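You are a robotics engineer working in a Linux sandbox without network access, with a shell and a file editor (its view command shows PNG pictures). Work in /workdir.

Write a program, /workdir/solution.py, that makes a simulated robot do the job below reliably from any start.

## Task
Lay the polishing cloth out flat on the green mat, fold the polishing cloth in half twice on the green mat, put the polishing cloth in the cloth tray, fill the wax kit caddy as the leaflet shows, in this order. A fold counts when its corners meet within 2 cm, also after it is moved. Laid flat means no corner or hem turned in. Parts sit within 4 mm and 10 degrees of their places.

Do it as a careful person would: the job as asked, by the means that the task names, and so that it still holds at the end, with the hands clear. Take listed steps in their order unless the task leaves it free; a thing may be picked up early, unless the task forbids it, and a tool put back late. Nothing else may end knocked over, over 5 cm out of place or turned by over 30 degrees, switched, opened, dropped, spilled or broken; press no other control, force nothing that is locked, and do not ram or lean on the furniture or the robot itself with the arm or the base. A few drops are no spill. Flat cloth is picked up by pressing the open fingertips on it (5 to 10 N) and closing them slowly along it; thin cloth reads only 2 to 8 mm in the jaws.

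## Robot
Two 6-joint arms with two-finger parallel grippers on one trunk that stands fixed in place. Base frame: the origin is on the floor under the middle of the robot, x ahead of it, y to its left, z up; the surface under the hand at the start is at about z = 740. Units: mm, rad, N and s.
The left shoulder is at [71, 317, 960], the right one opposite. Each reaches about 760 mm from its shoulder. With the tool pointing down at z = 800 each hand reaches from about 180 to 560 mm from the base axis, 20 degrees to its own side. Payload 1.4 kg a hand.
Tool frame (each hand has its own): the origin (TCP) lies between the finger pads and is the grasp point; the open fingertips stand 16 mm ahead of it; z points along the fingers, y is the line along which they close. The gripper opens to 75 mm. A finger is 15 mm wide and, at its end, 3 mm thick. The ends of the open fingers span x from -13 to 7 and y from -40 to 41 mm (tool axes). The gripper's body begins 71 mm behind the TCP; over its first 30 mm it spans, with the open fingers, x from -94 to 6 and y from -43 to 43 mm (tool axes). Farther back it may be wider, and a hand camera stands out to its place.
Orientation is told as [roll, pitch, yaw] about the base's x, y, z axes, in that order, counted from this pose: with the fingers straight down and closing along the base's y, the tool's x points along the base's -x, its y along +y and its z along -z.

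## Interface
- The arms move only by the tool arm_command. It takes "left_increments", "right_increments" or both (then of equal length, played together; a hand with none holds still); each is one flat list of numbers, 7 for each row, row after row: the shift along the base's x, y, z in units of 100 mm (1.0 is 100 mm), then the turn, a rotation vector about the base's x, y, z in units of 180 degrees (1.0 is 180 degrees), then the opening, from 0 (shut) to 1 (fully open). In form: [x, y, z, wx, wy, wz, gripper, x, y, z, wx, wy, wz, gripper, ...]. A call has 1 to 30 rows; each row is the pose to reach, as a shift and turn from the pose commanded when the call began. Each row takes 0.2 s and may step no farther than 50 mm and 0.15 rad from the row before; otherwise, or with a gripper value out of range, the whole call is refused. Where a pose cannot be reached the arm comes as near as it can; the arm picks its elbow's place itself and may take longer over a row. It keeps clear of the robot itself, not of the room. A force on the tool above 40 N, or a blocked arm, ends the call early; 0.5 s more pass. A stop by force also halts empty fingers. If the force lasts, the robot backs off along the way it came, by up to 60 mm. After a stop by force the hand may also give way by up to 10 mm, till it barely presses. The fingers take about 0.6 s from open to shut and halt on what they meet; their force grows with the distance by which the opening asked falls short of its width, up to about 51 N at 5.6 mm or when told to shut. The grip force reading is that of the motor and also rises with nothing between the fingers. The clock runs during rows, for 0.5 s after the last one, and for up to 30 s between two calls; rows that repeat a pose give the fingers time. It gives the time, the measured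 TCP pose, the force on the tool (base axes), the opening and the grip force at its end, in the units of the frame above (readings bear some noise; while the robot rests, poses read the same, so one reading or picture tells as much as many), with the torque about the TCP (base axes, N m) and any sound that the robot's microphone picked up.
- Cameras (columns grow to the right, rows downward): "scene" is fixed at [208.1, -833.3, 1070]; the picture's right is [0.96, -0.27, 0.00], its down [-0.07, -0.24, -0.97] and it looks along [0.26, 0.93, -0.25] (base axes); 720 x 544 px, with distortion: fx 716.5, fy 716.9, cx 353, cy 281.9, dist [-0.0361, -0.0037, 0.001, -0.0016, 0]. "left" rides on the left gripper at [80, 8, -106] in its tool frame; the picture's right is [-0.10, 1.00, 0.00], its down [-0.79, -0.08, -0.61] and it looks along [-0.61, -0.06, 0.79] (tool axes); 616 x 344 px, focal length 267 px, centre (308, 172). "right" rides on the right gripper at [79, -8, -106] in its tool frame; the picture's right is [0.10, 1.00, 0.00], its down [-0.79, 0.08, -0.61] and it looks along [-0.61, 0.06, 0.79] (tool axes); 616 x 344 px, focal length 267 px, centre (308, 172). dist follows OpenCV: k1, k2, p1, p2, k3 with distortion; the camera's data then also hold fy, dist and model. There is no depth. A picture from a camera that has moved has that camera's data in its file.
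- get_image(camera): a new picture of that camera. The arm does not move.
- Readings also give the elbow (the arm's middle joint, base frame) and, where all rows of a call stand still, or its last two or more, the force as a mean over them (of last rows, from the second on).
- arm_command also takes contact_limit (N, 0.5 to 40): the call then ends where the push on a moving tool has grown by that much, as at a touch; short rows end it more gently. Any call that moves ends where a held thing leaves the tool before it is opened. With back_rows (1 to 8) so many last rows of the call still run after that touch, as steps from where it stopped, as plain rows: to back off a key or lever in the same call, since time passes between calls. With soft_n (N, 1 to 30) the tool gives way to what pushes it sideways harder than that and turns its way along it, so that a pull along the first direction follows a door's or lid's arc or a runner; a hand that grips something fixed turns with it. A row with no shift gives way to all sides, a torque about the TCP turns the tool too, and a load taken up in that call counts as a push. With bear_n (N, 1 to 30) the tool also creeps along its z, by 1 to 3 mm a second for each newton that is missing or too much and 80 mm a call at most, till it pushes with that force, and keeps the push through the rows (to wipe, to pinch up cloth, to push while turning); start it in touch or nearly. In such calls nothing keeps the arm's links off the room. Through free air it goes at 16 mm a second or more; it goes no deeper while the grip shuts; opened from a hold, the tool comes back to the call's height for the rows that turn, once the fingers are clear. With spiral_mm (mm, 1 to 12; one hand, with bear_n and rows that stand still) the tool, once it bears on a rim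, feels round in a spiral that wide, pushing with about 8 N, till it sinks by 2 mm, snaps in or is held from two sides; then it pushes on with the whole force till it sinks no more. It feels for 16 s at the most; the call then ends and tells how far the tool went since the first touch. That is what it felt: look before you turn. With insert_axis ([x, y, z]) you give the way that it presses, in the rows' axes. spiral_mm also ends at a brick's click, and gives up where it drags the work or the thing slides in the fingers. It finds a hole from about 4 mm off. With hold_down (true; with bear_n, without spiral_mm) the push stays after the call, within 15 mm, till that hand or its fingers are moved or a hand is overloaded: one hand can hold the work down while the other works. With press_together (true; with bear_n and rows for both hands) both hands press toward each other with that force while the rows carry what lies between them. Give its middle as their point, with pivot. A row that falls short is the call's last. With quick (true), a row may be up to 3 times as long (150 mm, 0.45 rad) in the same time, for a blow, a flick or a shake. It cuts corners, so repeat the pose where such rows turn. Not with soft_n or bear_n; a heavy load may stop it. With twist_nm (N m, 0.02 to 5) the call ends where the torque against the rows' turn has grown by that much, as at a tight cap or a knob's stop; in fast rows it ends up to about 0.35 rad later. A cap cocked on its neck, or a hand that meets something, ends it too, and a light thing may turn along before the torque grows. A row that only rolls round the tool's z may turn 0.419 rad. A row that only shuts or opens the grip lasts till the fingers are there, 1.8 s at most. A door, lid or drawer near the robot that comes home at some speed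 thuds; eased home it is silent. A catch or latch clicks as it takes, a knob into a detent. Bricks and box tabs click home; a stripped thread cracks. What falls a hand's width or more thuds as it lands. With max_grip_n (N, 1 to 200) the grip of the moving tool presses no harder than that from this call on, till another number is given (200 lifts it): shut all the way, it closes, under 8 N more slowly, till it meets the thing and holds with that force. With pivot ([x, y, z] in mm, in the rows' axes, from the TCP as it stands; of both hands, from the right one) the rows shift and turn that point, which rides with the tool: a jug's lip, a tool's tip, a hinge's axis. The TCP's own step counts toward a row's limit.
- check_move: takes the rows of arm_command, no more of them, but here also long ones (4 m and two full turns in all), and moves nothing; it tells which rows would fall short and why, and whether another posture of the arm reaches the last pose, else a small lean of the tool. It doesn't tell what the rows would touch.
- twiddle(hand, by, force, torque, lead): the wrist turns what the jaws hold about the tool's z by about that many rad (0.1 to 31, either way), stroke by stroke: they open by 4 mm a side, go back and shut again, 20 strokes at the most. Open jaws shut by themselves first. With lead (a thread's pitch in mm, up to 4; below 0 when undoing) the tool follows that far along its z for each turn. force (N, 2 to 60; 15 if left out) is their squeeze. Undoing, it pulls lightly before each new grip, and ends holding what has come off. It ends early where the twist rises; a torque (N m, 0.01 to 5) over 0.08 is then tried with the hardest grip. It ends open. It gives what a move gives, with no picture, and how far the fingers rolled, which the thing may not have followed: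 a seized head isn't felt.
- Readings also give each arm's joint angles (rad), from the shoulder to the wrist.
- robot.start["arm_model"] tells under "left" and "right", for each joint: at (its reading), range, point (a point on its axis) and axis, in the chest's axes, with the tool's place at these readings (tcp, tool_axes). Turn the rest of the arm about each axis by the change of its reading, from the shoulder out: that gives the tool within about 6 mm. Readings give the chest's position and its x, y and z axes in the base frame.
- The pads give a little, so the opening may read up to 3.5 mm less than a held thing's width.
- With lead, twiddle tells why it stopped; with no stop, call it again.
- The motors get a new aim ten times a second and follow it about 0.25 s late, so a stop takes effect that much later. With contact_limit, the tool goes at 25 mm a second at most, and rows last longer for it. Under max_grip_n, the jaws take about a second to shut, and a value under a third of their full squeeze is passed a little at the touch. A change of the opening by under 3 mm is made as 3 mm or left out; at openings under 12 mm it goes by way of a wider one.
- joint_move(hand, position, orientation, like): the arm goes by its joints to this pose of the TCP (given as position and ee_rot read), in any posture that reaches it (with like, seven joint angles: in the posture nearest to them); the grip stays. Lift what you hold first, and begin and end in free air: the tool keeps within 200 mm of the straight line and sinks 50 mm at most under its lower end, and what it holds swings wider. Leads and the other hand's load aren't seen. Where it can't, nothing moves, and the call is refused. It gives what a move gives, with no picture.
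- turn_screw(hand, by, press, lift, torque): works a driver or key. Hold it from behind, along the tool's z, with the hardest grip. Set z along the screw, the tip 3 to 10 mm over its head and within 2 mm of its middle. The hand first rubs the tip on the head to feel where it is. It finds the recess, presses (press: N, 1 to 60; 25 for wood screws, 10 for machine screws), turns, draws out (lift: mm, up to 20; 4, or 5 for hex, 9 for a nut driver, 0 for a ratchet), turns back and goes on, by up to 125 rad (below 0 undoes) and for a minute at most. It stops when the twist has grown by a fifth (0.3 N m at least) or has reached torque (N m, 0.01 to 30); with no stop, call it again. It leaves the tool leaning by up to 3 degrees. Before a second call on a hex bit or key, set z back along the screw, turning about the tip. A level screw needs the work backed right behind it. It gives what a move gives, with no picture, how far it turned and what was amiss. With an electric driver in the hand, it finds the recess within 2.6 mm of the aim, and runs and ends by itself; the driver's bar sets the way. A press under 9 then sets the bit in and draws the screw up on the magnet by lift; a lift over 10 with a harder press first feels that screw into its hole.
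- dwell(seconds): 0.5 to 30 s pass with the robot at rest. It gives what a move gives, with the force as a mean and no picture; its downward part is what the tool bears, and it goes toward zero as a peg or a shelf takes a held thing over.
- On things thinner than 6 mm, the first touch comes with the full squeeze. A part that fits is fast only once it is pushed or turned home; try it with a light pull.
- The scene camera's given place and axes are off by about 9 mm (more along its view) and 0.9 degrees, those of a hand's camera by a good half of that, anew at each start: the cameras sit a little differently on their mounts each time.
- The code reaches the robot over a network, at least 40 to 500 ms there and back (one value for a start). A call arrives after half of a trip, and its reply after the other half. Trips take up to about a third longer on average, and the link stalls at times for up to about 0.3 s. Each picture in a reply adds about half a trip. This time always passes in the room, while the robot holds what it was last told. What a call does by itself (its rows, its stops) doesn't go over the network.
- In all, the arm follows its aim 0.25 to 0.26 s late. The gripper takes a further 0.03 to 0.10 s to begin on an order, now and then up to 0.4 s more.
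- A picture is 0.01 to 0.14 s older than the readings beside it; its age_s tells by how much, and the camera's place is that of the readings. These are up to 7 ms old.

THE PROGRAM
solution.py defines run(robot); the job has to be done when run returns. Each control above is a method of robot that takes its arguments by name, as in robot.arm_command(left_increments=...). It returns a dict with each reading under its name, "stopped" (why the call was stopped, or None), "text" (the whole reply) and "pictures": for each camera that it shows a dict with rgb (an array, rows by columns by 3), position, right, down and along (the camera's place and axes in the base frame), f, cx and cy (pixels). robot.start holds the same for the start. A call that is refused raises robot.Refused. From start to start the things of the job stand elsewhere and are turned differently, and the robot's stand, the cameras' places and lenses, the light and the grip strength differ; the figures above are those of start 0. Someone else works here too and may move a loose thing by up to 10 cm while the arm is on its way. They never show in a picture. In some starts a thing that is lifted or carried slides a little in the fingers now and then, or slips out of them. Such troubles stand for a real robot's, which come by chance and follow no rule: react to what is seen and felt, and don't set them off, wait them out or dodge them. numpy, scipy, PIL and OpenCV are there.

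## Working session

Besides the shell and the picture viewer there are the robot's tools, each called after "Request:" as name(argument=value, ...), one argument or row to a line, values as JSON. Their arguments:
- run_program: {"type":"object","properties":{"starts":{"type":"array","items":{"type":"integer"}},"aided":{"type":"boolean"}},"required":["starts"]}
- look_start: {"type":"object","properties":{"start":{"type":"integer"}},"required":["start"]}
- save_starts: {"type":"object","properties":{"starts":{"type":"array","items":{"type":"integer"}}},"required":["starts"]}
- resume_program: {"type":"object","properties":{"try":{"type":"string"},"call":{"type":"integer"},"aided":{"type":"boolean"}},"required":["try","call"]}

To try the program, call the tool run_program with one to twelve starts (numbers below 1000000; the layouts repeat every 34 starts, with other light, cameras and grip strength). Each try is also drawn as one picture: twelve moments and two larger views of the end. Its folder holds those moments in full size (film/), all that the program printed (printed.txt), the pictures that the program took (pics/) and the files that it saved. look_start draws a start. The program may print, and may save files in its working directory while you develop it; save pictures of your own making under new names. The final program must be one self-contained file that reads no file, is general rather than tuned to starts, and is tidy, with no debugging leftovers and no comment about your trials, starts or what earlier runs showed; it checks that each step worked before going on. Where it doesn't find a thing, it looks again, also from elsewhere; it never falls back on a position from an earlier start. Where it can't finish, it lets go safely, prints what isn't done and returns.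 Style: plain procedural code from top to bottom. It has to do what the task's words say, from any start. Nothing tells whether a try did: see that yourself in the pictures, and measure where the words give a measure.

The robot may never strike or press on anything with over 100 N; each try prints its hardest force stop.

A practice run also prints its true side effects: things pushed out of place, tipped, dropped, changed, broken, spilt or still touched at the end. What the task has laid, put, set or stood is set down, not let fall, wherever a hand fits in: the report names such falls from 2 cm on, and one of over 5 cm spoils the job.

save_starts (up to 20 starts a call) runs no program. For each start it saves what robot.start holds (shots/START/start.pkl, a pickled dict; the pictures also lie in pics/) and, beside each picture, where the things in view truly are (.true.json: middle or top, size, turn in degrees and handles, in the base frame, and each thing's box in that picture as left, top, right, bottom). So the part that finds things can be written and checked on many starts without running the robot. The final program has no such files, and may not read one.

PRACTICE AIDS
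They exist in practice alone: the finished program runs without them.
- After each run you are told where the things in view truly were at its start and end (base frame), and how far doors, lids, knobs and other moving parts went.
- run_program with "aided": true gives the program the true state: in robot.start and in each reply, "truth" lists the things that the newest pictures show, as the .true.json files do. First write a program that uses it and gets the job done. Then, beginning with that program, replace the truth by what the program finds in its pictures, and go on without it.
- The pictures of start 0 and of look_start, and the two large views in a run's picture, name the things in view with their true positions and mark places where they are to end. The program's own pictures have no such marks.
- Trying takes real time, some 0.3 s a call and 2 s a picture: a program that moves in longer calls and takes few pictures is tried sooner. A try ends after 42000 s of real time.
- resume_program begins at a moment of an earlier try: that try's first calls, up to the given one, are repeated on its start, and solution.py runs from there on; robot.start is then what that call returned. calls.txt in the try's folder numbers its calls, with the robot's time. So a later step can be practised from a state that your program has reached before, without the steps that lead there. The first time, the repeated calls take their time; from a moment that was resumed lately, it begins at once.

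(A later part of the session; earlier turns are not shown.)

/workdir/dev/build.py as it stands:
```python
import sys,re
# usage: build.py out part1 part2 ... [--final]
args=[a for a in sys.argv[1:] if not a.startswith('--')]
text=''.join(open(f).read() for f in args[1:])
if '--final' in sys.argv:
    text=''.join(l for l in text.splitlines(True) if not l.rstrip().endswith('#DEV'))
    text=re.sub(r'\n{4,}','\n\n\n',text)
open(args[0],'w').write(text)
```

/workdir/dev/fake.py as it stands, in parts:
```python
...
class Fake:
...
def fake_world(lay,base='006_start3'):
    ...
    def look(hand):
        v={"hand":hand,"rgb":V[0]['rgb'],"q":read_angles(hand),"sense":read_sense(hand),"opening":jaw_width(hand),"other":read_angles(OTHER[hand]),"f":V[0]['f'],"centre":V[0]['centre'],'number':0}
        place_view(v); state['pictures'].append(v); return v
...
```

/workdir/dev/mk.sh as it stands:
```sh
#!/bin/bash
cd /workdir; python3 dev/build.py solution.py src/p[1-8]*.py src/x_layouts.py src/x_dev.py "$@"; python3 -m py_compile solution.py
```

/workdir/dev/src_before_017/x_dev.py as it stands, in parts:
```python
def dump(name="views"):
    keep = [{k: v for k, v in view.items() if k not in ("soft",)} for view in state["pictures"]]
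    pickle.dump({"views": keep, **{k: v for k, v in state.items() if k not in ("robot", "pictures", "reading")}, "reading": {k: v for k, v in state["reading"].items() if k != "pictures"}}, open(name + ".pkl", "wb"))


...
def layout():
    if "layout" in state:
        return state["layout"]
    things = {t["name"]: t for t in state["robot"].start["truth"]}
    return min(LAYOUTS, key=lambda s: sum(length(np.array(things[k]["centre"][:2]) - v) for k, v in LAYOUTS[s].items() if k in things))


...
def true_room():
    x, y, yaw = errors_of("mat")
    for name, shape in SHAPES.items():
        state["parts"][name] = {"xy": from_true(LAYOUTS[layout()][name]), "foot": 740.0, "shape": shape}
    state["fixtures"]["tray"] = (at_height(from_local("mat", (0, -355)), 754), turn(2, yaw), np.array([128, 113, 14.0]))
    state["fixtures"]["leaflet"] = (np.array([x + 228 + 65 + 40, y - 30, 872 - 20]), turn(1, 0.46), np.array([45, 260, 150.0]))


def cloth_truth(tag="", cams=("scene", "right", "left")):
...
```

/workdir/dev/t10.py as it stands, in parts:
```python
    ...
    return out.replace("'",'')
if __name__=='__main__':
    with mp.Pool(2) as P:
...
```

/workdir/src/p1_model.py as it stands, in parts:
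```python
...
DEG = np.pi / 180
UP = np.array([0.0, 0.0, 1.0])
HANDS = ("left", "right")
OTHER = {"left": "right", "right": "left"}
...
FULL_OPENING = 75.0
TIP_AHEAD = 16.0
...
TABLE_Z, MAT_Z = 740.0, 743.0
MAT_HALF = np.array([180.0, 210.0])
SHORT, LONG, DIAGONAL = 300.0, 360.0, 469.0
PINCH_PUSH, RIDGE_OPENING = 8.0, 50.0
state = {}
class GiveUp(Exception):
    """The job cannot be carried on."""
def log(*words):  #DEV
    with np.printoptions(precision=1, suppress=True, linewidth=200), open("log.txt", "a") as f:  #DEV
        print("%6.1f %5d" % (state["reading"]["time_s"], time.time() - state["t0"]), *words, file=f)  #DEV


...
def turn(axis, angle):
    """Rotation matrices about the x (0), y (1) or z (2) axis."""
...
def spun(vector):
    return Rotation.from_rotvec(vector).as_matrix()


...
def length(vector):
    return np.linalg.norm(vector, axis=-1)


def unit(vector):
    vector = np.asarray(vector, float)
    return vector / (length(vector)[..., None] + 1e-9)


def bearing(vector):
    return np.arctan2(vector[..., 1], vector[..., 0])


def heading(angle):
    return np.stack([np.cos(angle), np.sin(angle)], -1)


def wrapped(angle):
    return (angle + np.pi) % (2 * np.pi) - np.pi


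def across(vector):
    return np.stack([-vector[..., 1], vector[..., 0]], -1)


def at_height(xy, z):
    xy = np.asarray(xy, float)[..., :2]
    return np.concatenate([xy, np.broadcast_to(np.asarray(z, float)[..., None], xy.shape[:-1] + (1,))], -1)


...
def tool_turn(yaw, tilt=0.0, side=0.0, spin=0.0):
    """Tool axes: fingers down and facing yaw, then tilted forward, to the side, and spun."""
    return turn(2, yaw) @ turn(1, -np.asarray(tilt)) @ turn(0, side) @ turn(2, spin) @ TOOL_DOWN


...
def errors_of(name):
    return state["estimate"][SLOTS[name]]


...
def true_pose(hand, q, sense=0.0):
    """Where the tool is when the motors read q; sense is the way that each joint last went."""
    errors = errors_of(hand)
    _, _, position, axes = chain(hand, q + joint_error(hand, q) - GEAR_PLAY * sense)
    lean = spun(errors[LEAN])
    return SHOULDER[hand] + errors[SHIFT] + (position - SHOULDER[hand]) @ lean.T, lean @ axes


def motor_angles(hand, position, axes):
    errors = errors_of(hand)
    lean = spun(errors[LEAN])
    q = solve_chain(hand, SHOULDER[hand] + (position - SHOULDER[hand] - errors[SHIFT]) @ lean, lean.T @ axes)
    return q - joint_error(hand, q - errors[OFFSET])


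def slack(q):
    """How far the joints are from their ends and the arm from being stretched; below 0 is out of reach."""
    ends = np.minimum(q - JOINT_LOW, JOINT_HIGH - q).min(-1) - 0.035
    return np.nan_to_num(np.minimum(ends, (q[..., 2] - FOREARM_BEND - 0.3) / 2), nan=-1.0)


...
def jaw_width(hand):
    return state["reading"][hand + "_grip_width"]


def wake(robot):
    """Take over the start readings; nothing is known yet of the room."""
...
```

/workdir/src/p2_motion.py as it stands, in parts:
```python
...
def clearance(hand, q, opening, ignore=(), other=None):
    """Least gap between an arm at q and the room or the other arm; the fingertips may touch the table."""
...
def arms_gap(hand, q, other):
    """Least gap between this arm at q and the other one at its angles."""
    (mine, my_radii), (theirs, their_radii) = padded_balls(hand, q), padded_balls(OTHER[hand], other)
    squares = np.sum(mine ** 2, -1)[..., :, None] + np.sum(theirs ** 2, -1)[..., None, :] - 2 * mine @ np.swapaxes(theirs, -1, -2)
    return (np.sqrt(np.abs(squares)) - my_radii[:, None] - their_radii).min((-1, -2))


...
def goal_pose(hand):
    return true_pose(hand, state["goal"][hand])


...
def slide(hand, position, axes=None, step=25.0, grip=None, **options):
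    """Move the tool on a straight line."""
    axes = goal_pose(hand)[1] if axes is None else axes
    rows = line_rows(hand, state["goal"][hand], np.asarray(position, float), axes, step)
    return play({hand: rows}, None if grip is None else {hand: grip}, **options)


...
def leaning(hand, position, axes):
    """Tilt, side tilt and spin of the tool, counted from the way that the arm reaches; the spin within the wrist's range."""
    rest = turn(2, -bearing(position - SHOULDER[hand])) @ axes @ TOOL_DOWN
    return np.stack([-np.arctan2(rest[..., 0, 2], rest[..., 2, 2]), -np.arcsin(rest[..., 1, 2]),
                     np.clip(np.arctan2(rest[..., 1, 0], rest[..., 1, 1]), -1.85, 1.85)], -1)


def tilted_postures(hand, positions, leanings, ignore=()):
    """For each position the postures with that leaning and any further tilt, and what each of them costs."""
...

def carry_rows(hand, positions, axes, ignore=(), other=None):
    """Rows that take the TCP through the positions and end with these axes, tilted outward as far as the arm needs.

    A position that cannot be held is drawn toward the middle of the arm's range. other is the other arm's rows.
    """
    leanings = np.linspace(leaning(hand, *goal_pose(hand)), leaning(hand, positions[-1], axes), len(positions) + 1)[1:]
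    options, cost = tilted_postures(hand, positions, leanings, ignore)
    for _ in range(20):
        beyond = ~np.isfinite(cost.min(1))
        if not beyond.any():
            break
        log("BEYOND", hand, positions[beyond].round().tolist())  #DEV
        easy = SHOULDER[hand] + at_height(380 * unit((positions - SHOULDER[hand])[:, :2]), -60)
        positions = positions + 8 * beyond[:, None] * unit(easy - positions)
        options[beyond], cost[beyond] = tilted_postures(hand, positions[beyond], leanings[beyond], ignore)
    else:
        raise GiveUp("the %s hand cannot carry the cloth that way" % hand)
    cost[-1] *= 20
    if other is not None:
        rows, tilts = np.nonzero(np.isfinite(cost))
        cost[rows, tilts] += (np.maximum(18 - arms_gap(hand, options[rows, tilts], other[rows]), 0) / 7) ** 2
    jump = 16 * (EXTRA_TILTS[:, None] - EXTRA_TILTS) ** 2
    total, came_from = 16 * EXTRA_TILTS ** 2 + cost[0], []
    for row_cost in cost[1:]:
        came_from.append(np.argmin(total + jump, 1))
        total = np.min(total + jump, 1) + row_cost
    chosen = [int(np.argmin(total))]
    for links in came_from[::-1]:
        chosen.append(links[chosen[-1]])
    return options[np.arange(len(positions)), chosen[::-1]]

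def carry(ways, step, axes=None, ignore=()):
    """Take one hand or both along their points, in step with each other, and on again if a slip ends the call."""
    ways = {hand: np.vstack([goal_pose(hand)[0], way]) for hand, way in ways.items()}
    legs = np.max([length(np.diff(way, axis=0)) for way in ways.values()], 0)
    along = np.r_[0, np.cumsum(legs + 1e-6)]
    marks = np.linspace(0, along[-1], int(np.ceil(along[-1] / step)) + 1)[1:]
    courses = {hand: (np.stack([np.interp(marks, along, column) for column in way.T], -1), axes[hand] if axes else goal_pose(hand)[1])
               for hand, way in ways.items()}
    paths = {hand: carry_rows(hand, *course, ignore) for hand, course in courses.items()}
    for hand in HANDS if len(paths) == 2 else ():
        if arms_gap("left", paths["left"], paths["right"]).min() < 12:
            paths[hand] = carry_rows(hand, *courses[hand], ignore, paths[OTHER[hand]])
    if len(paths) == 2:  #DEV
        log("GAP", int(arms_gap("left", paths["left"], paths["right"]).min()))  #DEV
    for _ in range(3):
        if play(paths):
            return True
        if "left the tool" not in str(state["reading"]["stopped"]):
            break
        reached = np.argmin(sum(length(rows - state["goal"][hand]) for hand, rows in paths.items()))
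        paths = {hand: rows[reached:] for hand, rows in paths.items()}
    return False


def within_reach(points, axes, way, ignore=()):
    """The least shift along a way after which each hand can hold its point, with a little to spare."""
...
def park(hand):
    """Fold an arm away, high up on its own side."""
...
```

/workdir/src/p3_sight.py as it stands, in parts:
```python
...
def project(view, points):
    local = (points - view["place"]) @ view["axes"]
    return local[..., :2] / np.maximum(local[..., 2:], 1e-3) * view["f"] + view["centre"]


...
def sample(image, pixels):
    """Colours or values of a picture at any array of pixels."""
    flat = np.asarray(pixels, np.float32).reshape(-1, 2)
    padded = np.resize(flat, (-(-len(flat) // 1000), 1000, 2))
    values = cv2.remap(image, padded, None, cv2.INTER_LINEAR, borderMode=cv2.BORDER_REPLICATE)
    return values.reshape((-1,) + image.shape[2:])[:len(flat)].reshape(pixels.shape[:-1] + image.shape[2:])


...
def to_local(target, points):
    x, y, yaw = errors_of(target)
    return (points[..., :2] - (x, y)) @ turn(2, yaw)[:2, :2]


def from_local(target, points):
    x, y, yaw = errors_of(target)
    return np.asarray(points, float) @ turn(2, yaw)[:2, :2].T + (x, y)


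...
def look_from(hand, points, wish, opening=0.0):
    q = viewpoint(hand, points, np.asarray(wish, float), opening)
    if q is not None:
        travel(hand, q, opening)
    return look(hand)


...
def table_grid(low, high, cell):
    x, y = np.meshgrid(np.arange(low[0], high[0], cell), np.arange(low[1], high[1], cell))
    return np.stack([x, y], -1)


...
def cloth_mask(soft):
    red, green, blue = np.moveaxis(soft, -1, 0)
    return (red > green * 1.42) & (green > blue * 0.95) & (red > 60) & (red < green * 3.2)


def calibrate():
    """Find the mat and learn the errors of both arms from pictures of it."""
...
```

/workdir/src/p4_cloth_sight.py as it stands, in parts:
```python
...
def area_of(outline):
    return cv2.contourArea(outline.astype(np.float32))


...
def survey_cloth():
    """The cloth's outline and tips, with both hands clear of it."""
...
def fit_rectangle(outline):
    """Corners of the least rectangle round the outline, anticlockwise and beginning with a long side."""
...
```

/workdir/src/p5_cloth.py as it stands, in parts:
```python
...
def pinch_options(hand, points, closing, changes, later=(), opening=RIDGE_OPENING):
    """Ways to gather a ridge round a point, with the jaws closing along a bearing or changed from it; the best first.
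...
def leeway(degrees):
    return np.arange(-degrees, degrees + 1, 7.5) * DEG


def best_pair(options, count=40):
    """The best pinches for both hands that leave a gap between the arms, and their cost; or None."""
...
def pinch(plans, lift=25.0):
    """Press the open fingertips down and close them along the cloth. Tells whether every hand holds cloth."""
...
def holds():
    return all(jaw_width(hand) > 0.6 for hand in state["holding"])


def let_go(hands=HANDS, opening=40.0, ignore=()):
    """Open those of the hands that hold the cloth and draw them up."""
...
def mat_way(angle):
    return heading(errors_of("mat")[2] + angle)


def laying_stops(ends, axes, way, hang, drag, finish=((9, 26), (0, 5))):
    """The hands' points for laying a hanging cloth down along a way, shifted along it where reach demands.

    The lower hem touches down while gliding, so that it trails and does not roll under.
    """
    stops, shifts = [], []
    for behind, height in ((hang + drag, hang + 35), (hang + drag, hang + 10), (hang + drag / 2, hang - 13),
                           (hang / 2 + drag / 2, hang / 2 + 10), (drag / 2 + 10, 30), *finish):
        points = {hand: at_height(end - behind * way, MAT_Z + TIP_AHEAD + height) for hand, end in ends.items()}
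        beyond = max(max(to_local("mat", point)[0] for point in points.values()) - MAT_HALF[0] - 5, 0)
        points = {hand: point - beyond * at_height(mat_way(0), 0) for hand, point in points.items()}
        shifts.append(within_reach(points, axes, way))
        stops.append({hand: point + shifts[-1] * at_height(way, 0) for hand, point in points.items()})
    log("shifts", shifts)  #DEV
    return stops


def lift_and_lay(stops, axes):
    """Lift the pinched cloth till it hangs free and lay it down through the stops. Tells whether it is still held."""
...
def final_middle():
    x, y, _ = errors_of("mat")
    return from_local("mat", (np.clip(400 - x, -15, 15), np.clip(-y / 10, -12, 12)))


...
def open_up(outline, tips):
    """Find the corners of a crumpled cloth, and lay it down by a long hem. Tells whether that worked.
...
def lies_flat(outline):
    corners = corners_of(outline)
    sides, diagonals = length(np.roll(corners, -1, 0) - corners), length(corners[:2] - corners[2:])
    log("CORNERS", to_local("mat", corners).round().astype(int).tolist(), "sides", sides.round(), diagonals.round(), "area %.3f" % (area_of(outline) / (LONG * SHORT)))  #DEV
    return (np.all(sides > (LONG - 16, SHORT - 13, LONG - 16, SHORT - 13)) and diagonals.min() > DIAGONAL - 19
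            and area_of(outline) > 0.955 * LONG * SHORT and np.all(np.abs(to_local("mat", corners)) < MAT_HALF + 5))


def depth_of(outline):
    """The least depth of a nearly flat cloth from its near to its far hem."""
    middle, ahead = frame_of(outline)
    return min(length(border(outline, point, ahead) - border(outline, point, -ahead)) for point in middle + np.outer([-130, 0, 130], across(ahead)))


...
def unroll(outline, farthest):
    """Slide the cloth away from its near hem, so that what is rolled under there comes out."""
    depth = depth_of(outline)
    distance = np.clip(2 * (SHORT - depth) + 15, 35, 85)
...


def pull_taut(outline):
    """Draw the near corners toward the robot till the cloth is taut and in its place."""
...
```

```bash
cd /workdir; python3 - <<'EOF'
def sub(path, old, new, n=1):
    s=open(path).read(); assert s.count(old)>=1,(path,old); s=s.replace(old,new,n); open(path,'w').write(s)
sub('src/p5_cloth.py','''        beyond = max(max(to_local("mat", point)[0] for point in points.values()) - MAT_HALF[0] - 5, 0)
        points = {hand: point - beyond * at_height(mat_way(0), 0) for hand, point in points.items()}
''','''        beyond = np.maximum(to_local("mat", np.array(list(points.values()))).max(0) - MAT_HALF - 5, 0)
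        points = {hand: point - turn(2, errors_of("mat")[2]) @ at_height(beyond, 0) for hand, point in points.items()}
''')
EOF
cat > src/p6_fold.py <<'EOF'
# ---------------------------------------------------------------- folding and stowing the cloth

def frame_of(outline, near=None):
    """The middle of a nearly oblong outline, and its axis that lies nearest to a way or to the mat's x."""
    corners = fit_rectangle(outline)
    sides = unit(np.roll(corners, -1, 0) - corners)
    return corners.mean(0), sides[np.argmax(sides @ (mat_way(0) if near is None else near))]


def border(outline, point, way):
    """Where a ray from a point inside leaves the outline."""
    along, aside = (outline - point) @ way, np.abs((outline - point) @ across(way))
    return point + way * np.mean(along[np.argsort(aside + 1000 * (along < 0))[:10]])


def crosswise_pair(hem, crease):
    """Pinches at both ends of a folded strip's short middle line; or None.

    On the open side the hand leans so that only the outer corners of its fingertips touch the lower layer's rim.
    """
    inward, changes, pairs = unit(crease - hem), leeway(60), []
    for hand in HANDS:
        outer = [dict(plan, cost=plan["cost"] - 0.7 * plan["tilt"] + abs(plan["tilt"] - 30 * DEG))
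                 for plan in pinch_options(hand, hem, bearing(inward) + np.pi / 2, np.zeros(1))
                 if plan["tilt"] > 15 * DEG and heading(plan["yaw"]) @ inward > 0]
        points = crease - np.outer(9 + RIDGE_OPENING / 2 * np.abs(np.sin(changes)), inward)
        pair = outer and best_pair({hand: outer, OTHER[hand]: pinch_options(OTHER[hand], points, bearing(inward) + np.pi / 2, changes)}, 200)
        if pair:
            pairs.append(dict(pair, outer=hand))
    return min(pairs, key=lambda pair: pair["cost"], default=None)


def strip_place():
    """The middle of the once folded cloth, and the way across it, at which both hands can best work on it."""
    places = []
    for angle in np.arange(-39, 40, 13) * DEG:
        way = mat_way(angle)
        room = MAT_HALF + 3 - np.abs(heading(angle)) * (SHORT / 4 + 4) - np.abs(across(heading(angle))) * LONG / 2
        for shift in itertools.product(*(np.linspace(-size, size, 1 + int(size // 17)) * (size >= 17) for size in room)):
            middle = from_local("mat", shift)
            laying = [pinch_options(hand, middle + (SHORT / 4 - 15) * way + sign * (LONG / 2 - 16) * across(way), bearing(way), leeway(30))
                      for hand, sign in zip(HANDS, (1, -1))]
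            pair = all(laying) and crosswise_pair(middle - SHORT / 4 * way, middle + SHORT / 4 * way)
            if pair:
                places.append((pair["cost"] + 0.4 * (laying[0][0]["cost"] + laying[1][0]["cost"]) + 0.4 * abs(angle), middle, way))
    if not places:
        raise GiveUp("there is no place to fold the cloth")
    return min(places, key=lambda place: place[0])[1:]


def fold_lengthwise(outline, place, way):
    """Pinch both ends of the long middle line, so that the halves hang side by side, and lay them down at a place.

    The line lies a little nearer than the middle, so that the lower layer's rim shows.
    """
    middle, ahead = frame_of(outline)
    turning, options, ends = wrapped(bearing(way) - bearing(ahead)), {}, {}
    for hand, sign in zip(HANDS, (1, -1)):
        inside = middle + sign * (LONG / 2 - 28) * across(ahead)
        point = (border(outline, inside, ahead) + border(outline, inside, -ahead)) / 2 - state["rim"] / 2 * ahead
        point = border(outline, point, sign * across(ahead)) - sign * state["fold inset"] * across(ahead)
        ends[hand] = place + (SHORT / 4 - 20) * way + sign * (LONG / 2 + 2 - state["fold inset"]) * across(way)
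        options[hand] = pinch_options(hand, point, bearing(ahead), leeway(22.5), [(ends[hand], turning)])
    pair = best_pair(options)
    if pair is None:
        return False
    axes = {hand: tool_turn(plan["yaw"] + turning) for hand, plan in pair["plans"].items()}
    log("ACT fold", pair["cost"], to_local("mat", place), bearing(way) / DEG)  #DEV
    held = pinch(pair["plans"]) and lift_and_lay(laying_stops(ends, axes, way, SHORT / 2 - 25, 115), axes)
    let_go(opening=30.0)
    return held


def bare_share(hand, point, inward):
    """How much of the mat a hand's camera sees where the rim round a point has lain."""
    view = look(hand)
    view["tag"] = "rim"  #DEV
    points = at_height(point + table_grid((3, -20), (10, 21), 2).reshape(-1, 2) @ [inward, across(inward)], MAT_Z + 1)
    return np.mean(~cloth_mask(sample(view["soft"], project(view, points))))


def fold_crosswise(outline, way):
    """Pinch both ends of the strip's short middle line, hang it, and lay it toward the tray."""
    middle, inward = frame_of(outline, way)
    hem, crease = border(outline, middle, -inward), border(outline, middle, inward)
    depth = state["rim depth"]
    for _ in range(4):
        pair = crosswise_pair(hem + depth * inward, crease)
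        if pair is None:
            return False
        plans, outer = pair["plans"], pair["outer"]
        log("ACT fold2", outer, depth, pair["cost"], int(arms_gap("left", plans["left"]["q"], plans["right"]["q"])), [(int(plan["change"] / DEG), int(plan["yaw"] / DEG), int(plan["tilt"] / DEG)) for hand, plan in plans.items()])  #DEV
        park(OTHER[outer])
        gripped = pinch({outer: plans[outer]}, 30.0)
        share = bare_share(outer, hem, inward)
        log("RIM", gripped, share, jaw_width(outer))  #DEV
        slide(outer, plans[outer]["place"] + 4 * UP, step=13.0)
        if gripped and share > 0.5:
            break
        let_go(opening=RIDGE_OPENING)
        depth += -4 if gripped else 3
    else:
        return False
    held = pinch({OTHER[outer]: plans[OTHER[outer]]}, 8.0)
    if held:
        middle, ways = (plans["left"]["place"] + plans["right"]["place"]) / 2, []
        for share, x, y in itertools.product((1, 0.5, 0), (-40, 0, 40), (-130, -90, -50, -10)):
            swing = turn(2, share * wrapped(bearing(mat_way(0)) - bearing(inward)))
            places = {hand: at_height(from_local("mat", (x, y)), middle[2]) + swing @ (plan["place"] - middle) for hand, plan in plans.items()}
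            axes = {hand: swing @ plan["axes"] for hand, plan in plans.items()}
            q = {}
            cost = 0.6 * (1 - share) * abs(wrapped(bearing(mat_way(0)) - bearing(inward))) + abs(x) / 300 + (y + 130) / 400
            for hand in HANDS:
                options, costs = tilted_postures(hand, places[hand][None], leaning(hand, places[hand][None], axes[hand]))
                q[hand], cost = options[0, np.argmin(costs[0])], cost + costs.min()
            ways.append((np.nan_to_num(cost + max(22 - arms_gap("left", q["left"], q["right"]), 0) / 15, nan=np.inf), places, axes, -across(swing[:2, :2] @ inward)))
        cost, places, axes, way = min(ways, key=lambda option: option[0])
        log("ACT lay2", cost, to_local("mat", (places["left"] + places["right"]) / 2), bearing(way) / DEG)  #DEV
        held = lift_and_lay(laying_stops({hand: place[:2] for hand, place in places.items()}, axes, way, LONG / 2 - 22, 90), axes)
    let_go(opening=24.0)
    return held


def stow(outline):
    """Take the folded cloth by its last crease and draw it over the rim into the tray, so that its layers stay taut."""
    centre, tray_axes, _ = state["fixtures"]["tray"]
    way, hand = -tray_axes[:2, 1], "right"
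    middle, ahead = frame_of(outline, way)
    end = centre[:2] + 78 * way
    turning = wrapped(bearing(way) - bearing(ahead))
    changes = leeway(30)
    points = border(outline, middle, ahead) - np.outer(9 + RIDGE_OPENING / 2 * np.abs(np.sin(changes)), ahead)
    plans = pinch_options(hand, points, bearing(ahead) + np.pi / 2, changes, [(end, turning)])
    if not plans:
        return False
    park(OTHER[hand])
    log("ACT stow")  #DEV
    held = pinch({hand: plans[0]})
    if held:
        height = MAT_Z + TIP_AHEAD
        points = [at_height(plans[0]["point"] + 25 * ahead, height + state["stow lift"]), at_height(centre[:2] - 120 * way, height + state["stow lift"]),
                  at_height(end - 30 * way, height + 50), at_height(end, height + 8)]
        held = carry({hand: points}, 16, {hand: tool_turn(plans[0]["yaw"] + turning)}, ("tray",)) and holds()
        cloth_truth("held")  #DEV
        look(hand)["tag"] = "held"  #DEV
    let_go(opening=24.0, ignore=("tray",))
    return held
EOF
cat > dev/e15.py <<'EOF'
FINISH = {"A": ((9, 26), (0, 5)), "B": ((-10, 26), (-22, 22), (0, 14), (22, 4)), "C": ((9, 26), (0, 5))}
ORDER = {"A": "upupup", "B": "pupup", "C": "fpfpf"}


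def params(k):
    kind = "ABC"[k % 3]
    state.update({"inset": 30, "flap": (16, 11)[k // 3 % 2], "edge": 11, "kind": kind, "finish": FINISH[kind], "nearer": {"A": 0, "B": 0, "C": 15}[kind],
                  "brush push": (4, 7)[k // 6], "fold inset": 16, "rim": (10, 14)[k % 2], "rim depth": 3, "stow lift": (45, 90)[k // 2 % 2]})


def run(robot):
    wake(robot)
    try:
        calibrate()
        true_room()
        state["floor"] = 870
        params([0, 1, 2, 4, 6, 8, 9, 11, 13, 17, 22, 26].index(layout()))
        log("layout", layout(), "PARAMS", [state[key] for key in ("kind", "flap", "brush push", "rim", "stow lift")])
        for n in range(3):
            try:
                done = open_up(*survey_cloth())
            except GiveUp as e:
                log("TROUBLE", e)
                done = False
            let_go()
            log("CHAIN", done)
            if done:
                break
        outline, tips = survey_cloth()
        for act in ORDER[state["kind"]]:
            if lies_flat(outline) or area_of(outline) < 0.7 * LONG * SHORT:
                break
            log("DEPTH", depth_of(outline), act)
            pull_taut(outline) if act == "p" else unroll(outline, 70 if act == "u" else 300)
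            outline, tips = survey_cloth()
        log("FLAT" if lies_flat(outline) else "NOT FLAT")
        if area_of(outline) > 0.85 * LONG * SHORT:
            place, way = strip_place()
            log("DONE", fold_lengthwise(outline, place, way))
            outline, tips = survey_cloth()
            lies_flat(outline)
            if area_of(outline) > 0.62 * LONG * SHORT:
                return
            log("DONE", fold_crosswise(outline, way))
            outline, tips = survey_cloth()
            lies_flat(outline)
            if area_of(outline) > 0.38 * LONG * SHORT:
                return
            log("DONE", stow(outline))
            spot = at_height(from_local("mat", (0, -355)), MAT_Z)
            look_from("right", spot + 130 * np.array([[1, 1, 0], [1, -1, 0], [-1, 1, 0], [-1, -1, 0]]), spot + (-30, 0, 300), FULL_OPENING)["tag"] = "tray"
            cloth_truth("end", ("right", "scene"))
    except Exception as e:
        import traceback
        log("GIVEUP", traceback.format_exc())
    finally:
        dump()
EOF
cat > dev/t8.py <<'EOF'
# dry run of the cloth steps with an ideal cloth
from fake import *
import multiprocessing as mp, traceback
def poly(c):
    c=np.array(list(c)+[c[0]],float)
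    if cv2.contourArea(c.astype(np.float32),True)<0: c=c[::-1]
    return np.vstack([np.linspace(a,b,int(length(b-a)/2),endpoint=False) for a,b in zip(c,c[1:])])
def oblong(c,u,w,l): return poly([c+a*u*w/2+b*across(u)*l/2 for a,b in ((1,1),(1,-1),(-1,-1),(-1,1))])
cloth={}
def setup(lay,seed=0):
    fake_world(lay); params(int(os.environ.get('K',0))); S.cloth_truth=lambda *a:None; lines=[]; S.log=lambda *w: lines.append(w)
    rng=np.random.default_rng(seed)
    S.cloth_outline=lambda v: cloth['o']; S.bare_share=lambda *a:1.0
    S.hem_trace=lambda v,tip,side: 1.0+(tip['xy'][1]<cloth['o'].mean(0)[1])*float(os.environ.get('RIGHT',0))
    orig=S.__dict__.setdefault('_lift',S.lift_and_lay); ostops=S.__dict__.setdefault('_stops',S.laying_stops)
    def stops(ends,axes,way,hang,drag,**k):
        cloth.update(way=way,hang=hang); return ostops(ends,axes,way,hang,drag,**k)
    def lift(st,axes):
        r=orig(st,axes); way,hang=cloth['way'],cloth['hang']; n=across(way); m=np.mean([goal_pose(h)[0][:2] for h in axes],0); d=rng.normal(0,NOISE,2)
        if hang==425: cloth['o']=poly([m+30*way,m-280*way+70*n,m-435*way+d,m-300*way-70*n])
        elif hang==225: cloth['o']=poly([m+234*n,m-230*way+42*n+d,m-195*way+d,m-230*way-42*n+d,m-234*n])
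        elif hang==215: cloth['o']=poly([m+234*n,m-214*way+94*n+d,m-140*way+d,m-214*way-94*n+d,m-234*n])
        elif hang==125: cloth['o']=oblong(m-55*way,way,156,358)
        elif hang==158: cloth['o']=oblong(m-70*way,way,180,156)
        else: cloth['o']=oblong(m-125*way,way,270,358)
        return r
    S.laying_stops=stops; S.lift_and_lay=lift
    return lines
NOISE=float(os.environ.get('NOISE',0))
def fmt(lines):
    out=''
    for w in lines:
        if w[0].startswith(('ACT f','ACT l','ACT b','ACT s')): out+='\n    '+str([np.round(x,1).tolist() if isinstance(x,(float,np.ndarray)) else np.round(x).tolist() if isinstance(x,list) else x for x in w])
        elif w[0]=='PINCHED': out+=' P'+str([(h[0],c,y,t) for h,_,c,y,t in w[1]])
        elif w[0]=='LAY': out+=' LAY'
        elif w[0]=='SURVEY' and w[3]>1: out+=' V%d'%w[3]
        elif w[0]=='shifts' and np.any(w[1]): out+=' sh'+str(np.array(w[1]).astype(int).tolist())
        elif w[0]=='GAP' and w[1]<15: out+=' GAP%d'%w[1]
        elif w[0]=='BEYOND' and not out.endswith('BEYOND'): out+=' BEYOND'
    return out.replace("'",'').replace(', ',',')
def one(lay):
    lines=setup(lay,int(os.environ.get('SEED',0))+lay); m=errors_of('mat')[:2]; t=time.time(); res=[]
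    only=os.environ.get('ONLY','open,unroll,far,pull,fold1,fold2,stow').split(',')
    def attempt(name,f):
        if name not in only: return
        try: r=f()
        except GiveUp as e: r='FAIL %s'%e
        except Exception: r=traceback.format_exc()
        try: let_go()
        except GiveUp as e: r='FAIL2 %s'%e; state['holding'].clear()
        if r!=True: res.append((name,r))
        survey_cloth()
    cloth['o']=poly(from_local('mat',[[-90,0],[0,90],[80,10],[10,-100]]))
    attempt('open',lambda:open_up(*survey_cloth()))
    u=mat_way(0); c=final_middle()
    attempt('unroll',lambda:unroll(oblong(c+15*u,u,270,358),70))
    attempt('far',lambda:unroll(oblong(c,u,270,358),300))
    attempt('pull',lambda:pull_taut(oblong(c+25*u,u,250,358)))
    if 'fold1' in only:
        t0=time.time(); place,way=strip_place(); res.append('plan %.0fs'%(time.time()-t0))
    attempt('fold1',lambda:fold_lengthwise(oblong(c,u,298,356),place,way))
    attempt('fold2',lambda:fold_crosswise(cloth['o'],way))
    attempt('stow',lambda:stow(cloth['o']))
    return '%d %s %s sim %.0f cpu %.0f %s'%(lay,m,res,state['robot'].t,time.time()-t,fmt(lines))
if __name__=='__main__':
    with mp.Pool(2) as P:
        for r in P.imap(one,[int(a) for a in sys.argv[1:]]): print(r,flush=True)
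EOF
dev/mk.sh dev/e15.py; cd dev; export OMP_NUM_THREADS=1 OPENBLAS_NUM_THREADS=1; time python3 t8.py 0 1 2 6 22 8
```

```text
0 [440. 100.] ['plan 7s'] sim 372 cpu 21  V2 P[(l,0,90,0)] LAY V2 P[(r,0,55,0)] LAY sh[0,0,0,0,0,0,-30] P[(l,7,-36,0)] P[(r,0,56,0)] LAY P[(l,0,-45,0)] LAY V3
    [ACT brush,[[-65.0,153.0],[-65.0,-173.0]],[1.0,0.0],75.0,[[0,0],[45,0]]] V3
    [ACT brush,[[104.0,153.0],[104.0,-173.0]],[1.0,0.0],75.0,[[0,24],[14,32]]] V3
    [ACT brush,[[-101.0,155.0],[-101.0,-175.0]],[-1.0,-0.0],62.0,[[0,0],[45,0]]] V3
    [ACT fold,0.3,[-33.1,0.0],26.0] P[(l,0,-90,0),(r,0,90,0)] sh[20,20,0,0,0,0,0] V2
    [ACT fold2,right,3,1.0,25,[[14,41,-24],[0,26,32]]] P[(r,0,26,32)] P[(l,14,41,-24)]
    [ACT lay2,0.6,[-40.0,-50.0],-64.0] sh[0,0,0,30,0,0,0] GAP2 GAP-16 V2
    [ACT stow] P[(r,0,116,0)] V2
1 [ 490. -200.] ['plan 4s'] sim 350 cpu 18  V2 P[(r,0,90,0)] LAY V2 P[(l,0,-59,4)] LAY V2 P[(l,7,-61,16)] P[(r,0,21,36)] LAY P[(l,0,-70,12)] LAY V2
    [ACT brush,[[-65.0,175.0],[-65.0,-151.0]],[1.0,0.0],75.0,[[-45,20],[0,0]]] V2
    [ACT brush,[[34.0,175.0],[34.0,-151.0]],[1.0,0.0],75.0,[[-14,40],[0,20]]] V2
    [ACT brush,[[-101.0,177.0],[-101.0,-153.0]],[-1.0,-0.0],62.0,[[-45,0],[0,0]]] V3
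    [ACT fold,0.5,[-65.5,19.8],-13.0] P[(l,0,-90,12),(r,0,-90,0)] V2
    [ACT fold2,left,3,1.5,21,[[0,-13,32],[-37,-50,-24]]] P[(l,0,-13,32)] P[(r,-37,-50,-24)]
    [ACT lay2,1.8,[-40.0,-50.0],-103.0] GAP13 V2
    [ACT stow] P[(r,0,-103,0)] V2
2 [340. 150.] ['plan 8s'] sim 344 cpu 23  V2 P[(l,0,90,0)] LAY P[(r,0,61,0)] LAY sh[20,10,0,0,10,0,0] BEYOND V2 P[(l,7,-30,0)] P[(r,0,62,0)] LAY P[(l,0,-39,0)] LAY V2
    [ACT brush,[[-35.0,151.0],[-35.0,-175.0]],[1.0,0.0],75.0,[[0,0],[60,0]]] V2
    [ACT brush,[[134.0,151.0],[134.0,-175.0]],[1.0,0.0],75.0,[[0,8],[45,24]]] V2
    [ACT brush,[[-71.0,153.0],[-71.0,-177.0]],[-1.0,-0.0],62.0,[[0,0],[60,0]]] V2
    [ACT fold,0.6,[0.0,-23.4],-39.0] P[(l,0,90,24),(r,0,90,0)] sh[120,130,80,30,0,0,0] V2
    [ACT fold2,left,3,0.8,26,[[0,-38,24],[0,141,32]]] P[(l,0,-38,24)] P[(r,0,141,32)]
    [ACT lay2,0.5,[40.0,-130.0],-129.0] GAP14 V2
    [ACT stow] P[(r,0,50,0)] V2
6 [340.   0.] ['plan 9s'] sim 368 cpu 23  V2 P[(r,0,90,0)] LAY V2 P[(l,0,-62,0)] LAY V2 P[(l,0,-50,0)] P[(r,0,39,12)] LAY P[(l,0,-51,0)] LAY V2
    [ACT brush,[[-35.0,163.0],[-35.0,-163.0]],[1.0,0.0],75.0,[[-30,0],[30,0]]] V2
    [ACT brush,[[134.0,163.0],[134.0,-163.0]],[1.0,0.0],75.0,[[-14,12],[30,12]]] V2
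    [ACT brush,[[-71.0,165.0],[-71.0,-165.0]],[-1.0,-0.0],62.0,[[-30,0],[45,0]]] V2
    [ACT fold,0.3,[104.0,33.0],0.0] P[(l,0,-90,0),(r,0,90,0)] V2
    [ACT fold2,left,3,1.5,23,[[0,0,40],[52,52,20]]] P[(l,0,0,40)] P[(r,52,52,20)]
    [ACT lay2,6.1,[40.0,-10.0],-90.0] GAP13 GAP-48 GAP-65 V4
    [ACT stow] P[(r,-14,74,0)] V2
22 [440. 250.] ['plan 4s'] sim 357 cpu 18  V2 P[(l,0,90,0)] LAY V2 P[(r,0,56,4)] LAY sh[10,0,0,0,0,0,0] P[(l,7,-17,0)] P[(r,0,75,12)] LAY V2 P[(l,14,-11,0)] LAY V2
    [ACT brush,[[-65.0,151.0],[-65.0,-175.0]],[1.0,0.0],75.0,[[14,0],[60,16]]] V2
    [ACT brush,[[34.0,151.0],[34.0,-175.0]],[1.0,0.0],75.0,[[14,12],[0,40]]] V2
    [ACT brush,[[-101.0,153.0],[-101.0,-177.0]],[-1.0,-0.0],62.0,[[30,0],[60,0]]] V2
    [ACT fold,0.4,[-21.8,-19.8],13.0] P[(l,0,90,0),(r,0,90,12)] V2
    [ACT fold2,right,3,1.9,15,[[45,58,-16],[0,13,36]]] P[(r,0,13,36)] P[(l,45,58,-16)]
    [ACT lay2,0.5,[0.0,-130.0],-83.5] GAP5 GAP12 V2
    [ACT stow] P[(r,0,96,24)] V2
8 [ 490. -100.] ['plan 5s'] sim 360 cpu 17  V2 P[(r,0,90,4)] LAY V2 P[(l,0,-58,0)] LAY V2 P[(l,0,-56,0)] P[(r,0,33,20)] LAY V2 P[(l,0,-58,0)] LAY V2
    [ACT brush,[[-65.0,173.0],[-65.0,-153.0]],[1.0,0.0],75.0,[[-30,8],[14,0]]] V2
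    [ACT brush,[[68.0,173.0],[68.0,-153.0]],[1.0,0.0],75.0,[[-14,36],[14,28]]] V2
    [ACT brush,[[-101.0,175.0],[-101.0,-155.0]],[-1.0,-0.0],62.0,[[-30,0],[14,0]]] V2
    [ACT fold,0.5,[-65.5,-19.8],-13.0] P[(l,0,-90,-12),(r,0,90,0)] V2
    [ACT fold2,left,3,1.3,22,[[0,-13,32],[-29,-43,-24]]] P[(l,0,-13,32)] P[(r,-29,-43,-24)]
    [ACT lay2,1.4,[-40.0,-50.0],-103.0] GAP12 V2
    [ACT stow] P[(r,-14,61,0)] V2
real	1m1.359s
user	1m53.328s
sys	0m5.429s
```

```bash
cd /workdir; python3 - <<'EOF'
def sub(path, old, new, n=1):
    s=open(path).read(); assert s.count(old)>=1,(path,old); s=s.replace(old,new,n); open(path,'w').write(s)
p='src/p2_motion.py'
sub(p,'def carry_rows(hand, positions, axes, ignore=(), other=None):','def carry_rows(hand, positions, axes, ignore=()):')
sub(p," other is the other arm's rows.","")
sub(p,'''    if other is not None:
        rows, tilts = np.nonzero(np.isfinite(cost))
        cost[rows, tilts] += (np.maximum(18 - arms_gap(hand, options[rows, tilts], other[rows]), 0) / 7) ** 2
''','')
sub(p,'''def carry(ways, step''','''def parted(paths, ignore):
    """Both arms' rows with the tools leant so that the arms keep a gap; the TCPs go the same way."""
    poses = {hand: true_pose(hand, rows) for hand, rows in paths.items()}
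    blend = np.maximum(1 - np.abs(np.linspace(0, 5, len(paths["left"]) + 1)[1:, None] - np.arange(1, 6)), 0)
    best, random = np.zeros((2, 5, 3)), np.random.default_rng(0)
    for spread in np.geomspace(0.25, 0.04, 30):
        trials = best + spread * random.normal(size=(24, 2, 5, 3)) * (random.random((24, 2, 5, 1)) < 0.35)
        trials[0] = best
        rows, cost = {}, 0.0
        for hand, lean in zip(HANDS, np.moveaxis(blend @ trials, 1, 0)):
            rows[hand] = motor_angles(hand, poses[hand][0], spun(lean.reshape(-1, 3)).reshape(lean.shape + (3,)) @ poses[hand][1])
            cost = cost + length(lean) ** 2 + 1000 * np.maximum(-slack(rows[hand]), 0)
            cost = cost + (np.maximum(12 - clearance(hand, rows[hand], 10.0, ("arm", *ignore)), 0) / 7) ** 2
        cost = cost + (np.maximum(18 - arms_gap("left", rows["left"], rows["right"]), 0) / 7) ** 2
        chosen = np.argmin(np.nan_to_num(cost.sum(1), nan=np.inf))
        best = trials[chosen]
    return {hand: rows[hand][chosen] for hand in HANDS}


def carry(ways, step''')
sub(p,'''    for hand in HANDS if len(paths) == 2 else ():
        if arms_gap("left", paths["left"], paths["right"]).min() < 12:
            paths[hand] = carry_rows(hand, *courses[hand], ignore, paths[OTHER[hand]])
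''','''    if len(paths) == 2 and arms_gap("left", paths["left"], paths["right"]).min() < 12:
        paths = parted(paths, ignore)
''')
p='src/p6_fold.py'
sub(p,'''                places.append((pair["cost"] + 0.4 * (laying[0][0]["cost"] + laying[1][0]["cost"]) + 0.4 * abs(angle), middle, way))''',
'''                tops = {hand: at_height(plans[0]["point"] - 230 * way, MAT_Z + 170) for hand, plans in zip(HANDS, laying)}
                cramped = abs(within_reach(tops, {hand: plans[0]["axes"] for hand, plans in zip(HANDS, laying)}, way))
                places.append((pair["cost"] + 0.4 * (laying[0][0]["cost"] + laying[1][0]["cost"] + abs(angle)) + cramped / 80, middle, way))''')
sub(p,'''            q = {}
            cost = 0.6''','''            way, q = -across(swing[:2, :2] @ inward), {}
            cost = 0.6''')
sub(p,'''                options, costs = tilted_postures(hand, places[hand][None], leaning(hand, places[hand][None], axes[hand]))
                q[hand], cost = options[0, np.argmin(costs[0])], cost + costs.min()
            ways.append((np.nan_to_num(cost + max(22 - arms_gap("left", q["left"], q["right"]), 0) / 15, nan=np.inf), places, axes, -across(swing[:2, :2] @ inward)))''',
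'''                points = places[hand] + np.outer([0, 0.5, 1], at_height(-230 * way, 170))
                options, costs = tilted_postures(hand, points, leaning(hand, points, axes[hand]))
                q[hand], cost = options[np.arange(3), np.argmin(costs, 1)], cost + costs.min(1) @ (1, 0.3, 0.3)
            cost += np.maximum(22 - arms_gap("left", q["left"], q["right"]), 0) @ (1, 0.5, 0.5) / 25
            ways.append((np.nan_to_num(cost, nan=np.inf), places, axes, way))''')
EOF
dev/mk.sh dev/e15.py; cd dev; export OMP_NUM_THREADS=1 OPENBLAS_NUM_THREADS=1; time ONLY=fold1,fold2,stow python3 t8.py 0 1 2 4 6 8 9 11 13 17 22 26; RIGHT=1 NOISE=15 ONLY=open python3 t8.py 1 2 22 6 8 13
```

```text
0 [440. 100.] ['plan 8s'] sim 123 cpu 18 
    [ACT fold,0.3,[-33.1,0.0],26.0] P[(l,0,-90,0),(r,0,90,0)] sh[20,20,0,0,0,0,0] V2
    [ACT fold2,right,3,1.0,25,[[14,41,-24],[0,26,32]]] P[(r,0,26,32)] P[(l,14,41,-24)]
    [ACT lay2,1.5,[0.0,-130.0],-64.0] V2
    [ACT stow] P[(r,0,116,0)] V2
1 [ 490. -200.] ['plan 4s'] sim 109 cpu 14 
    [ACT fold,0.5,[-65.5,19.8],-13.0] P[(l,0,-90,12),(r,0,-90,0)] V2
    [ACT fold2,left,3,1.5,21,[[0,-13,32],[-37,-50,-24]]] P[(l,0,-13,32)] P[(r,-37,-50,-24)]
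    [ACT lay2,3.1,[-40.0,-50.0],-103.0] V2
    [ACT stow] P[(r,0,-103,0)] V2
2 [340. 150.] ['plan 9s'] sim 126 cpu 24 
    [ACT fold,0.4,[104.0,-33.0],0.0] P[(l,0,-90,-12),(r,0,90,0)] V3
    [ACT fold2,right,3,1.6,25,[[59,59,0],[0,0,40]]] P[(r,0,0,40)] P[(l,59,59,0)]
    [ACT lay2,inf,[-40.0,-130.0],-90.0] sh[0,20,80,0,0,0,0] BEYOND GAP14 V2
    [ACT stow] P[(r,0,90,0)] V2
4 [ 390. -100.] ['plan 9s'] sim 116 cpu 21 
    [ACT fold,0.4,[33.1,0.0],-26.0] P[(l,0,-90,-8),(r,0,90,0)] V2
    [ACT fold2,left,3,0.7,23,[[0,-25,40],[-7,-33,-16]]] P[(l,0,-25,40)] P[(r,-7,-33,-16)]
    [ACT lay2,1.9,[40.0,-130.0],-116.0] V2
    [ACT stow] P[(r,-22,41,0)] V2
6 [340.   0.] ['plan 9s'] sim 117 cpu 21 
    [ACT fold,0.3,[104.0,33.0],0.0] P[(l,0,-90,0),(r,0,90,0)] V2
    [ACT fold2,left,3,1.5,23,[[0,0,40],[52,52,20]]] P[(l,0,0,40)] P[(r,52,52,20)]
    [ACT lay2,6.7,[40.0,-10.0],-90.0] GAP14 GAP14 V2
    [ACT stow] P[(r,-14,74,0)] V2
8 [ 490. -100.] ['plan 6s'] sim 115 cpu 19 
    [ACT fold,0.5,[-65.5,-19.8],-13.0] P[(l,0,-90,-12),(r,0,90,0)] V2
    [ACT fold2,left,3,1.3,22,[[0,-13,32],[-29,-43,-24]]] P[(l,0,-13,32)] P[(r,-29,-43,-24)]
    [ACT lay2,3.1,[-40.0,-50.0],-103.0] V2
    [ACT stow] P[(r,-14,61,0)] V2
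9 [440.   0.] ['plan 10s'] sim 106 cpu 19 
    [ACT fold,0.4,[0.0,23.4],39.0] P[(l,0,-90,0),(r,-7,82,0)] V2
    [ACT fold2,right,3,0.8,25,[[14,53,-24],[0,38,32]]] P[(r,0,38,32)] P[(l,14,53,-24)]
    [ACT lay2,0.9,[0.0,-130.0],-51.0] V2
    [ACT stow] P[(r,0,-51,0)] V2
11 [390. 100.] ['plan 14s'] sim 125 cpu 26 
    [ACT fold,0.3,[33.1,0.0],26.0] P[(l,0,-90,0),(r,0,90,0)] sh[10,10,0,0,0,0,0] V3
    [ACT fold2,right,3,0.7,23,[[7,33,-16],[0,25,40]]] P[(r,0,25,40)] P[(l,7,33,-16)]
    [ACT lay2,2.1,[40.0,-90.0],-64.0] V2
    [ACT stow] P[(r,0,116,0)] V2
13 [390. 150.] ['plan 10s'] sim 121 cpu 21 
    [ACT fold,0.4,[33.1,0.0],26.0] P[(l,0,-90,-8),(r,0,90,0)] V2
    [ACT fold2,right,3,0.7,23,[[7,33,-16],[0,25,40]]] P[(r,0,25,40)] P[(l,7,33,-16)]
    [ACT lay2,2.5,[40.0,-130.0],-64.0] V2
    [ACT stow] P[(r,0,115,0)] V2
17 [440.   0.] ['plan 11s'] sim 113 cpu 18 
    [ACT fold,0.7,[0.0,23.4],-39.0] P[(l,7,-82,-12),(r,0,90,0)] V2
    [ACT fold2,left,3,0.7,27,[[0,-39,40],[0,140,16]]] P[(l,0,-39,40)] P[(r,0,140,16)]
    [ACT lay2,0.9,[-40.0,-130.0],-129.0] V2
    [ACT stow] P[(r,-7,43,0)] V2
22 [440. 250.] ['plan 4s'] sim 117 cpu 10 
    [ACT fold,0.4,[-21.8,-19.8],13.0] P[(l,0,90,0),(r,0,90,12)] V2
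    [ACT fold2,right,3,1.9,15,[[45,58,-16],[0,13,36]]] P[(r,0,13,36)] P[(l,45,58,-16)]
    [ACT lay2,1.9,[0.0,-130.0],-77.0] V2
    [ACT stow] P[(r,0,103,28)] V2
26 [440. -50.] ['plan 9s'] sim 115 cpu 16 
    [ACT fold,0.6,[0.0,23.4],-39.0] P[(l,7,-82,-12),(r,0,90,0)] V2
    [ACT fold2,left,3,0.6,26,[[0,-38,32],[0,141,24]]] P[(l,0,-38,32)] P[(r,0,141,24)]
    [ACT lay2,1.1,[-40.0,-130.0],-129.0] GAP12 V2
    [ACT stow] P[(r,-14,36,0)] V2
1 [ 490. -200.] [] sim 148 cpu 6  V2 P[(r,0,90,0)] LAY V2 P[(l,0,-62,0)] LAY V2 P[(r,-7,23,0)] P[(l,0,-68,16)] LAY P[(r,0,33,0)] LAY V2
2 [340. 150.] [] sim 142 cpu 6  V2 P[(l,0,90,0)] LAY P[(r,0,63,0)] LAY sh[20,10,0,0,10,0,0] BEYOND V2 P[(l,7,-30,-16)] P[(r,0,55,12)] LAY P[(l,0,-39,0)] LAY V2
22 [440. 250.] [] sim 155 cpu 5  V2 P[(l,0,90,0)] LAY V2 P[(r,0,54,0)] LAY sh[10,0,0,0,0,0,0] P[(l,7,-17,0)] V2 P[(r,0,75,8)] LAY V2 P[(l,14,-11,0)] LAY V2
6 [340.   0.] [] sim 152 cpu 5  V2 P[(r,0,90,0)] LAY V2 P[(l,0,-69,0)] LAY P[(r,0,50,-8)] V2 P[(l,0,-50,-8)] LAY P[(r,0,51,0)] LAY V2
8 [ 490. -100.] [] sim 152 cpu 5  V2 P[(r,0,90,4)] LAY V2 P[(l,0,-48,0)] LAY V2 P[(r,-7,36,0)] V2 P[(l,0,-56,0)] LAY P[(r,0,45,0)] LAY V2
13 [390. 150.] [] sim 144 cpu 5  V2 P[(l,0,90,0)] LAY P[(r,0,70,0)] LAY sh[20,10,0,0,0,0,0] V2 P[(r,0,62,0)] P[(l,0,-28,16)] LAY sh[10,0,0,0,0,0,0] P[(r,0,64,0)] LAY V2
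real	1m59.649s
user	3m40.402s
sys	0m5.935s
```

```bash
cd /workdir; python3 - <<'EOF'
def sub(path, old, new, n=1):
    s=open(path).read(); assert s.count(old)>=1,(path,old); s=s.replace(old,new,n); open(path,'w').write(s)
p='src/p6_fold.py'
sub(p,'''        log("ACT lay2"''','''        state["fold way"] = way
        log("ACT lay2"''')
sub(p,'middle, ahead = frame_of(outline, way)\n    end','middle, ahead = frame_of(outline, state["fold way"])\n    end')
sub('dev/e15.py','for n in range(3):','for n in range(2):')
EOF
dev/mk.sh dev/e15.py; cd dev; export OMP_NUM_THREADS=1; ONLY=fold1,fold2,stow python3 t8.py 9 | head -3
```

```text
9 [440.   0.] ['plan 10s'] sim 106 cpu 17 
    [ACT fold,0.4,[0.0,23.4],39.0] P[(l,0,-90,0),(r,-7,82,0)] V2
    [ACT fold2,right,3,0.8,25,[[14,53,-24],[0,38,32]]] P[(r,0,38,32)] P[(l,14,53,-24)]
```

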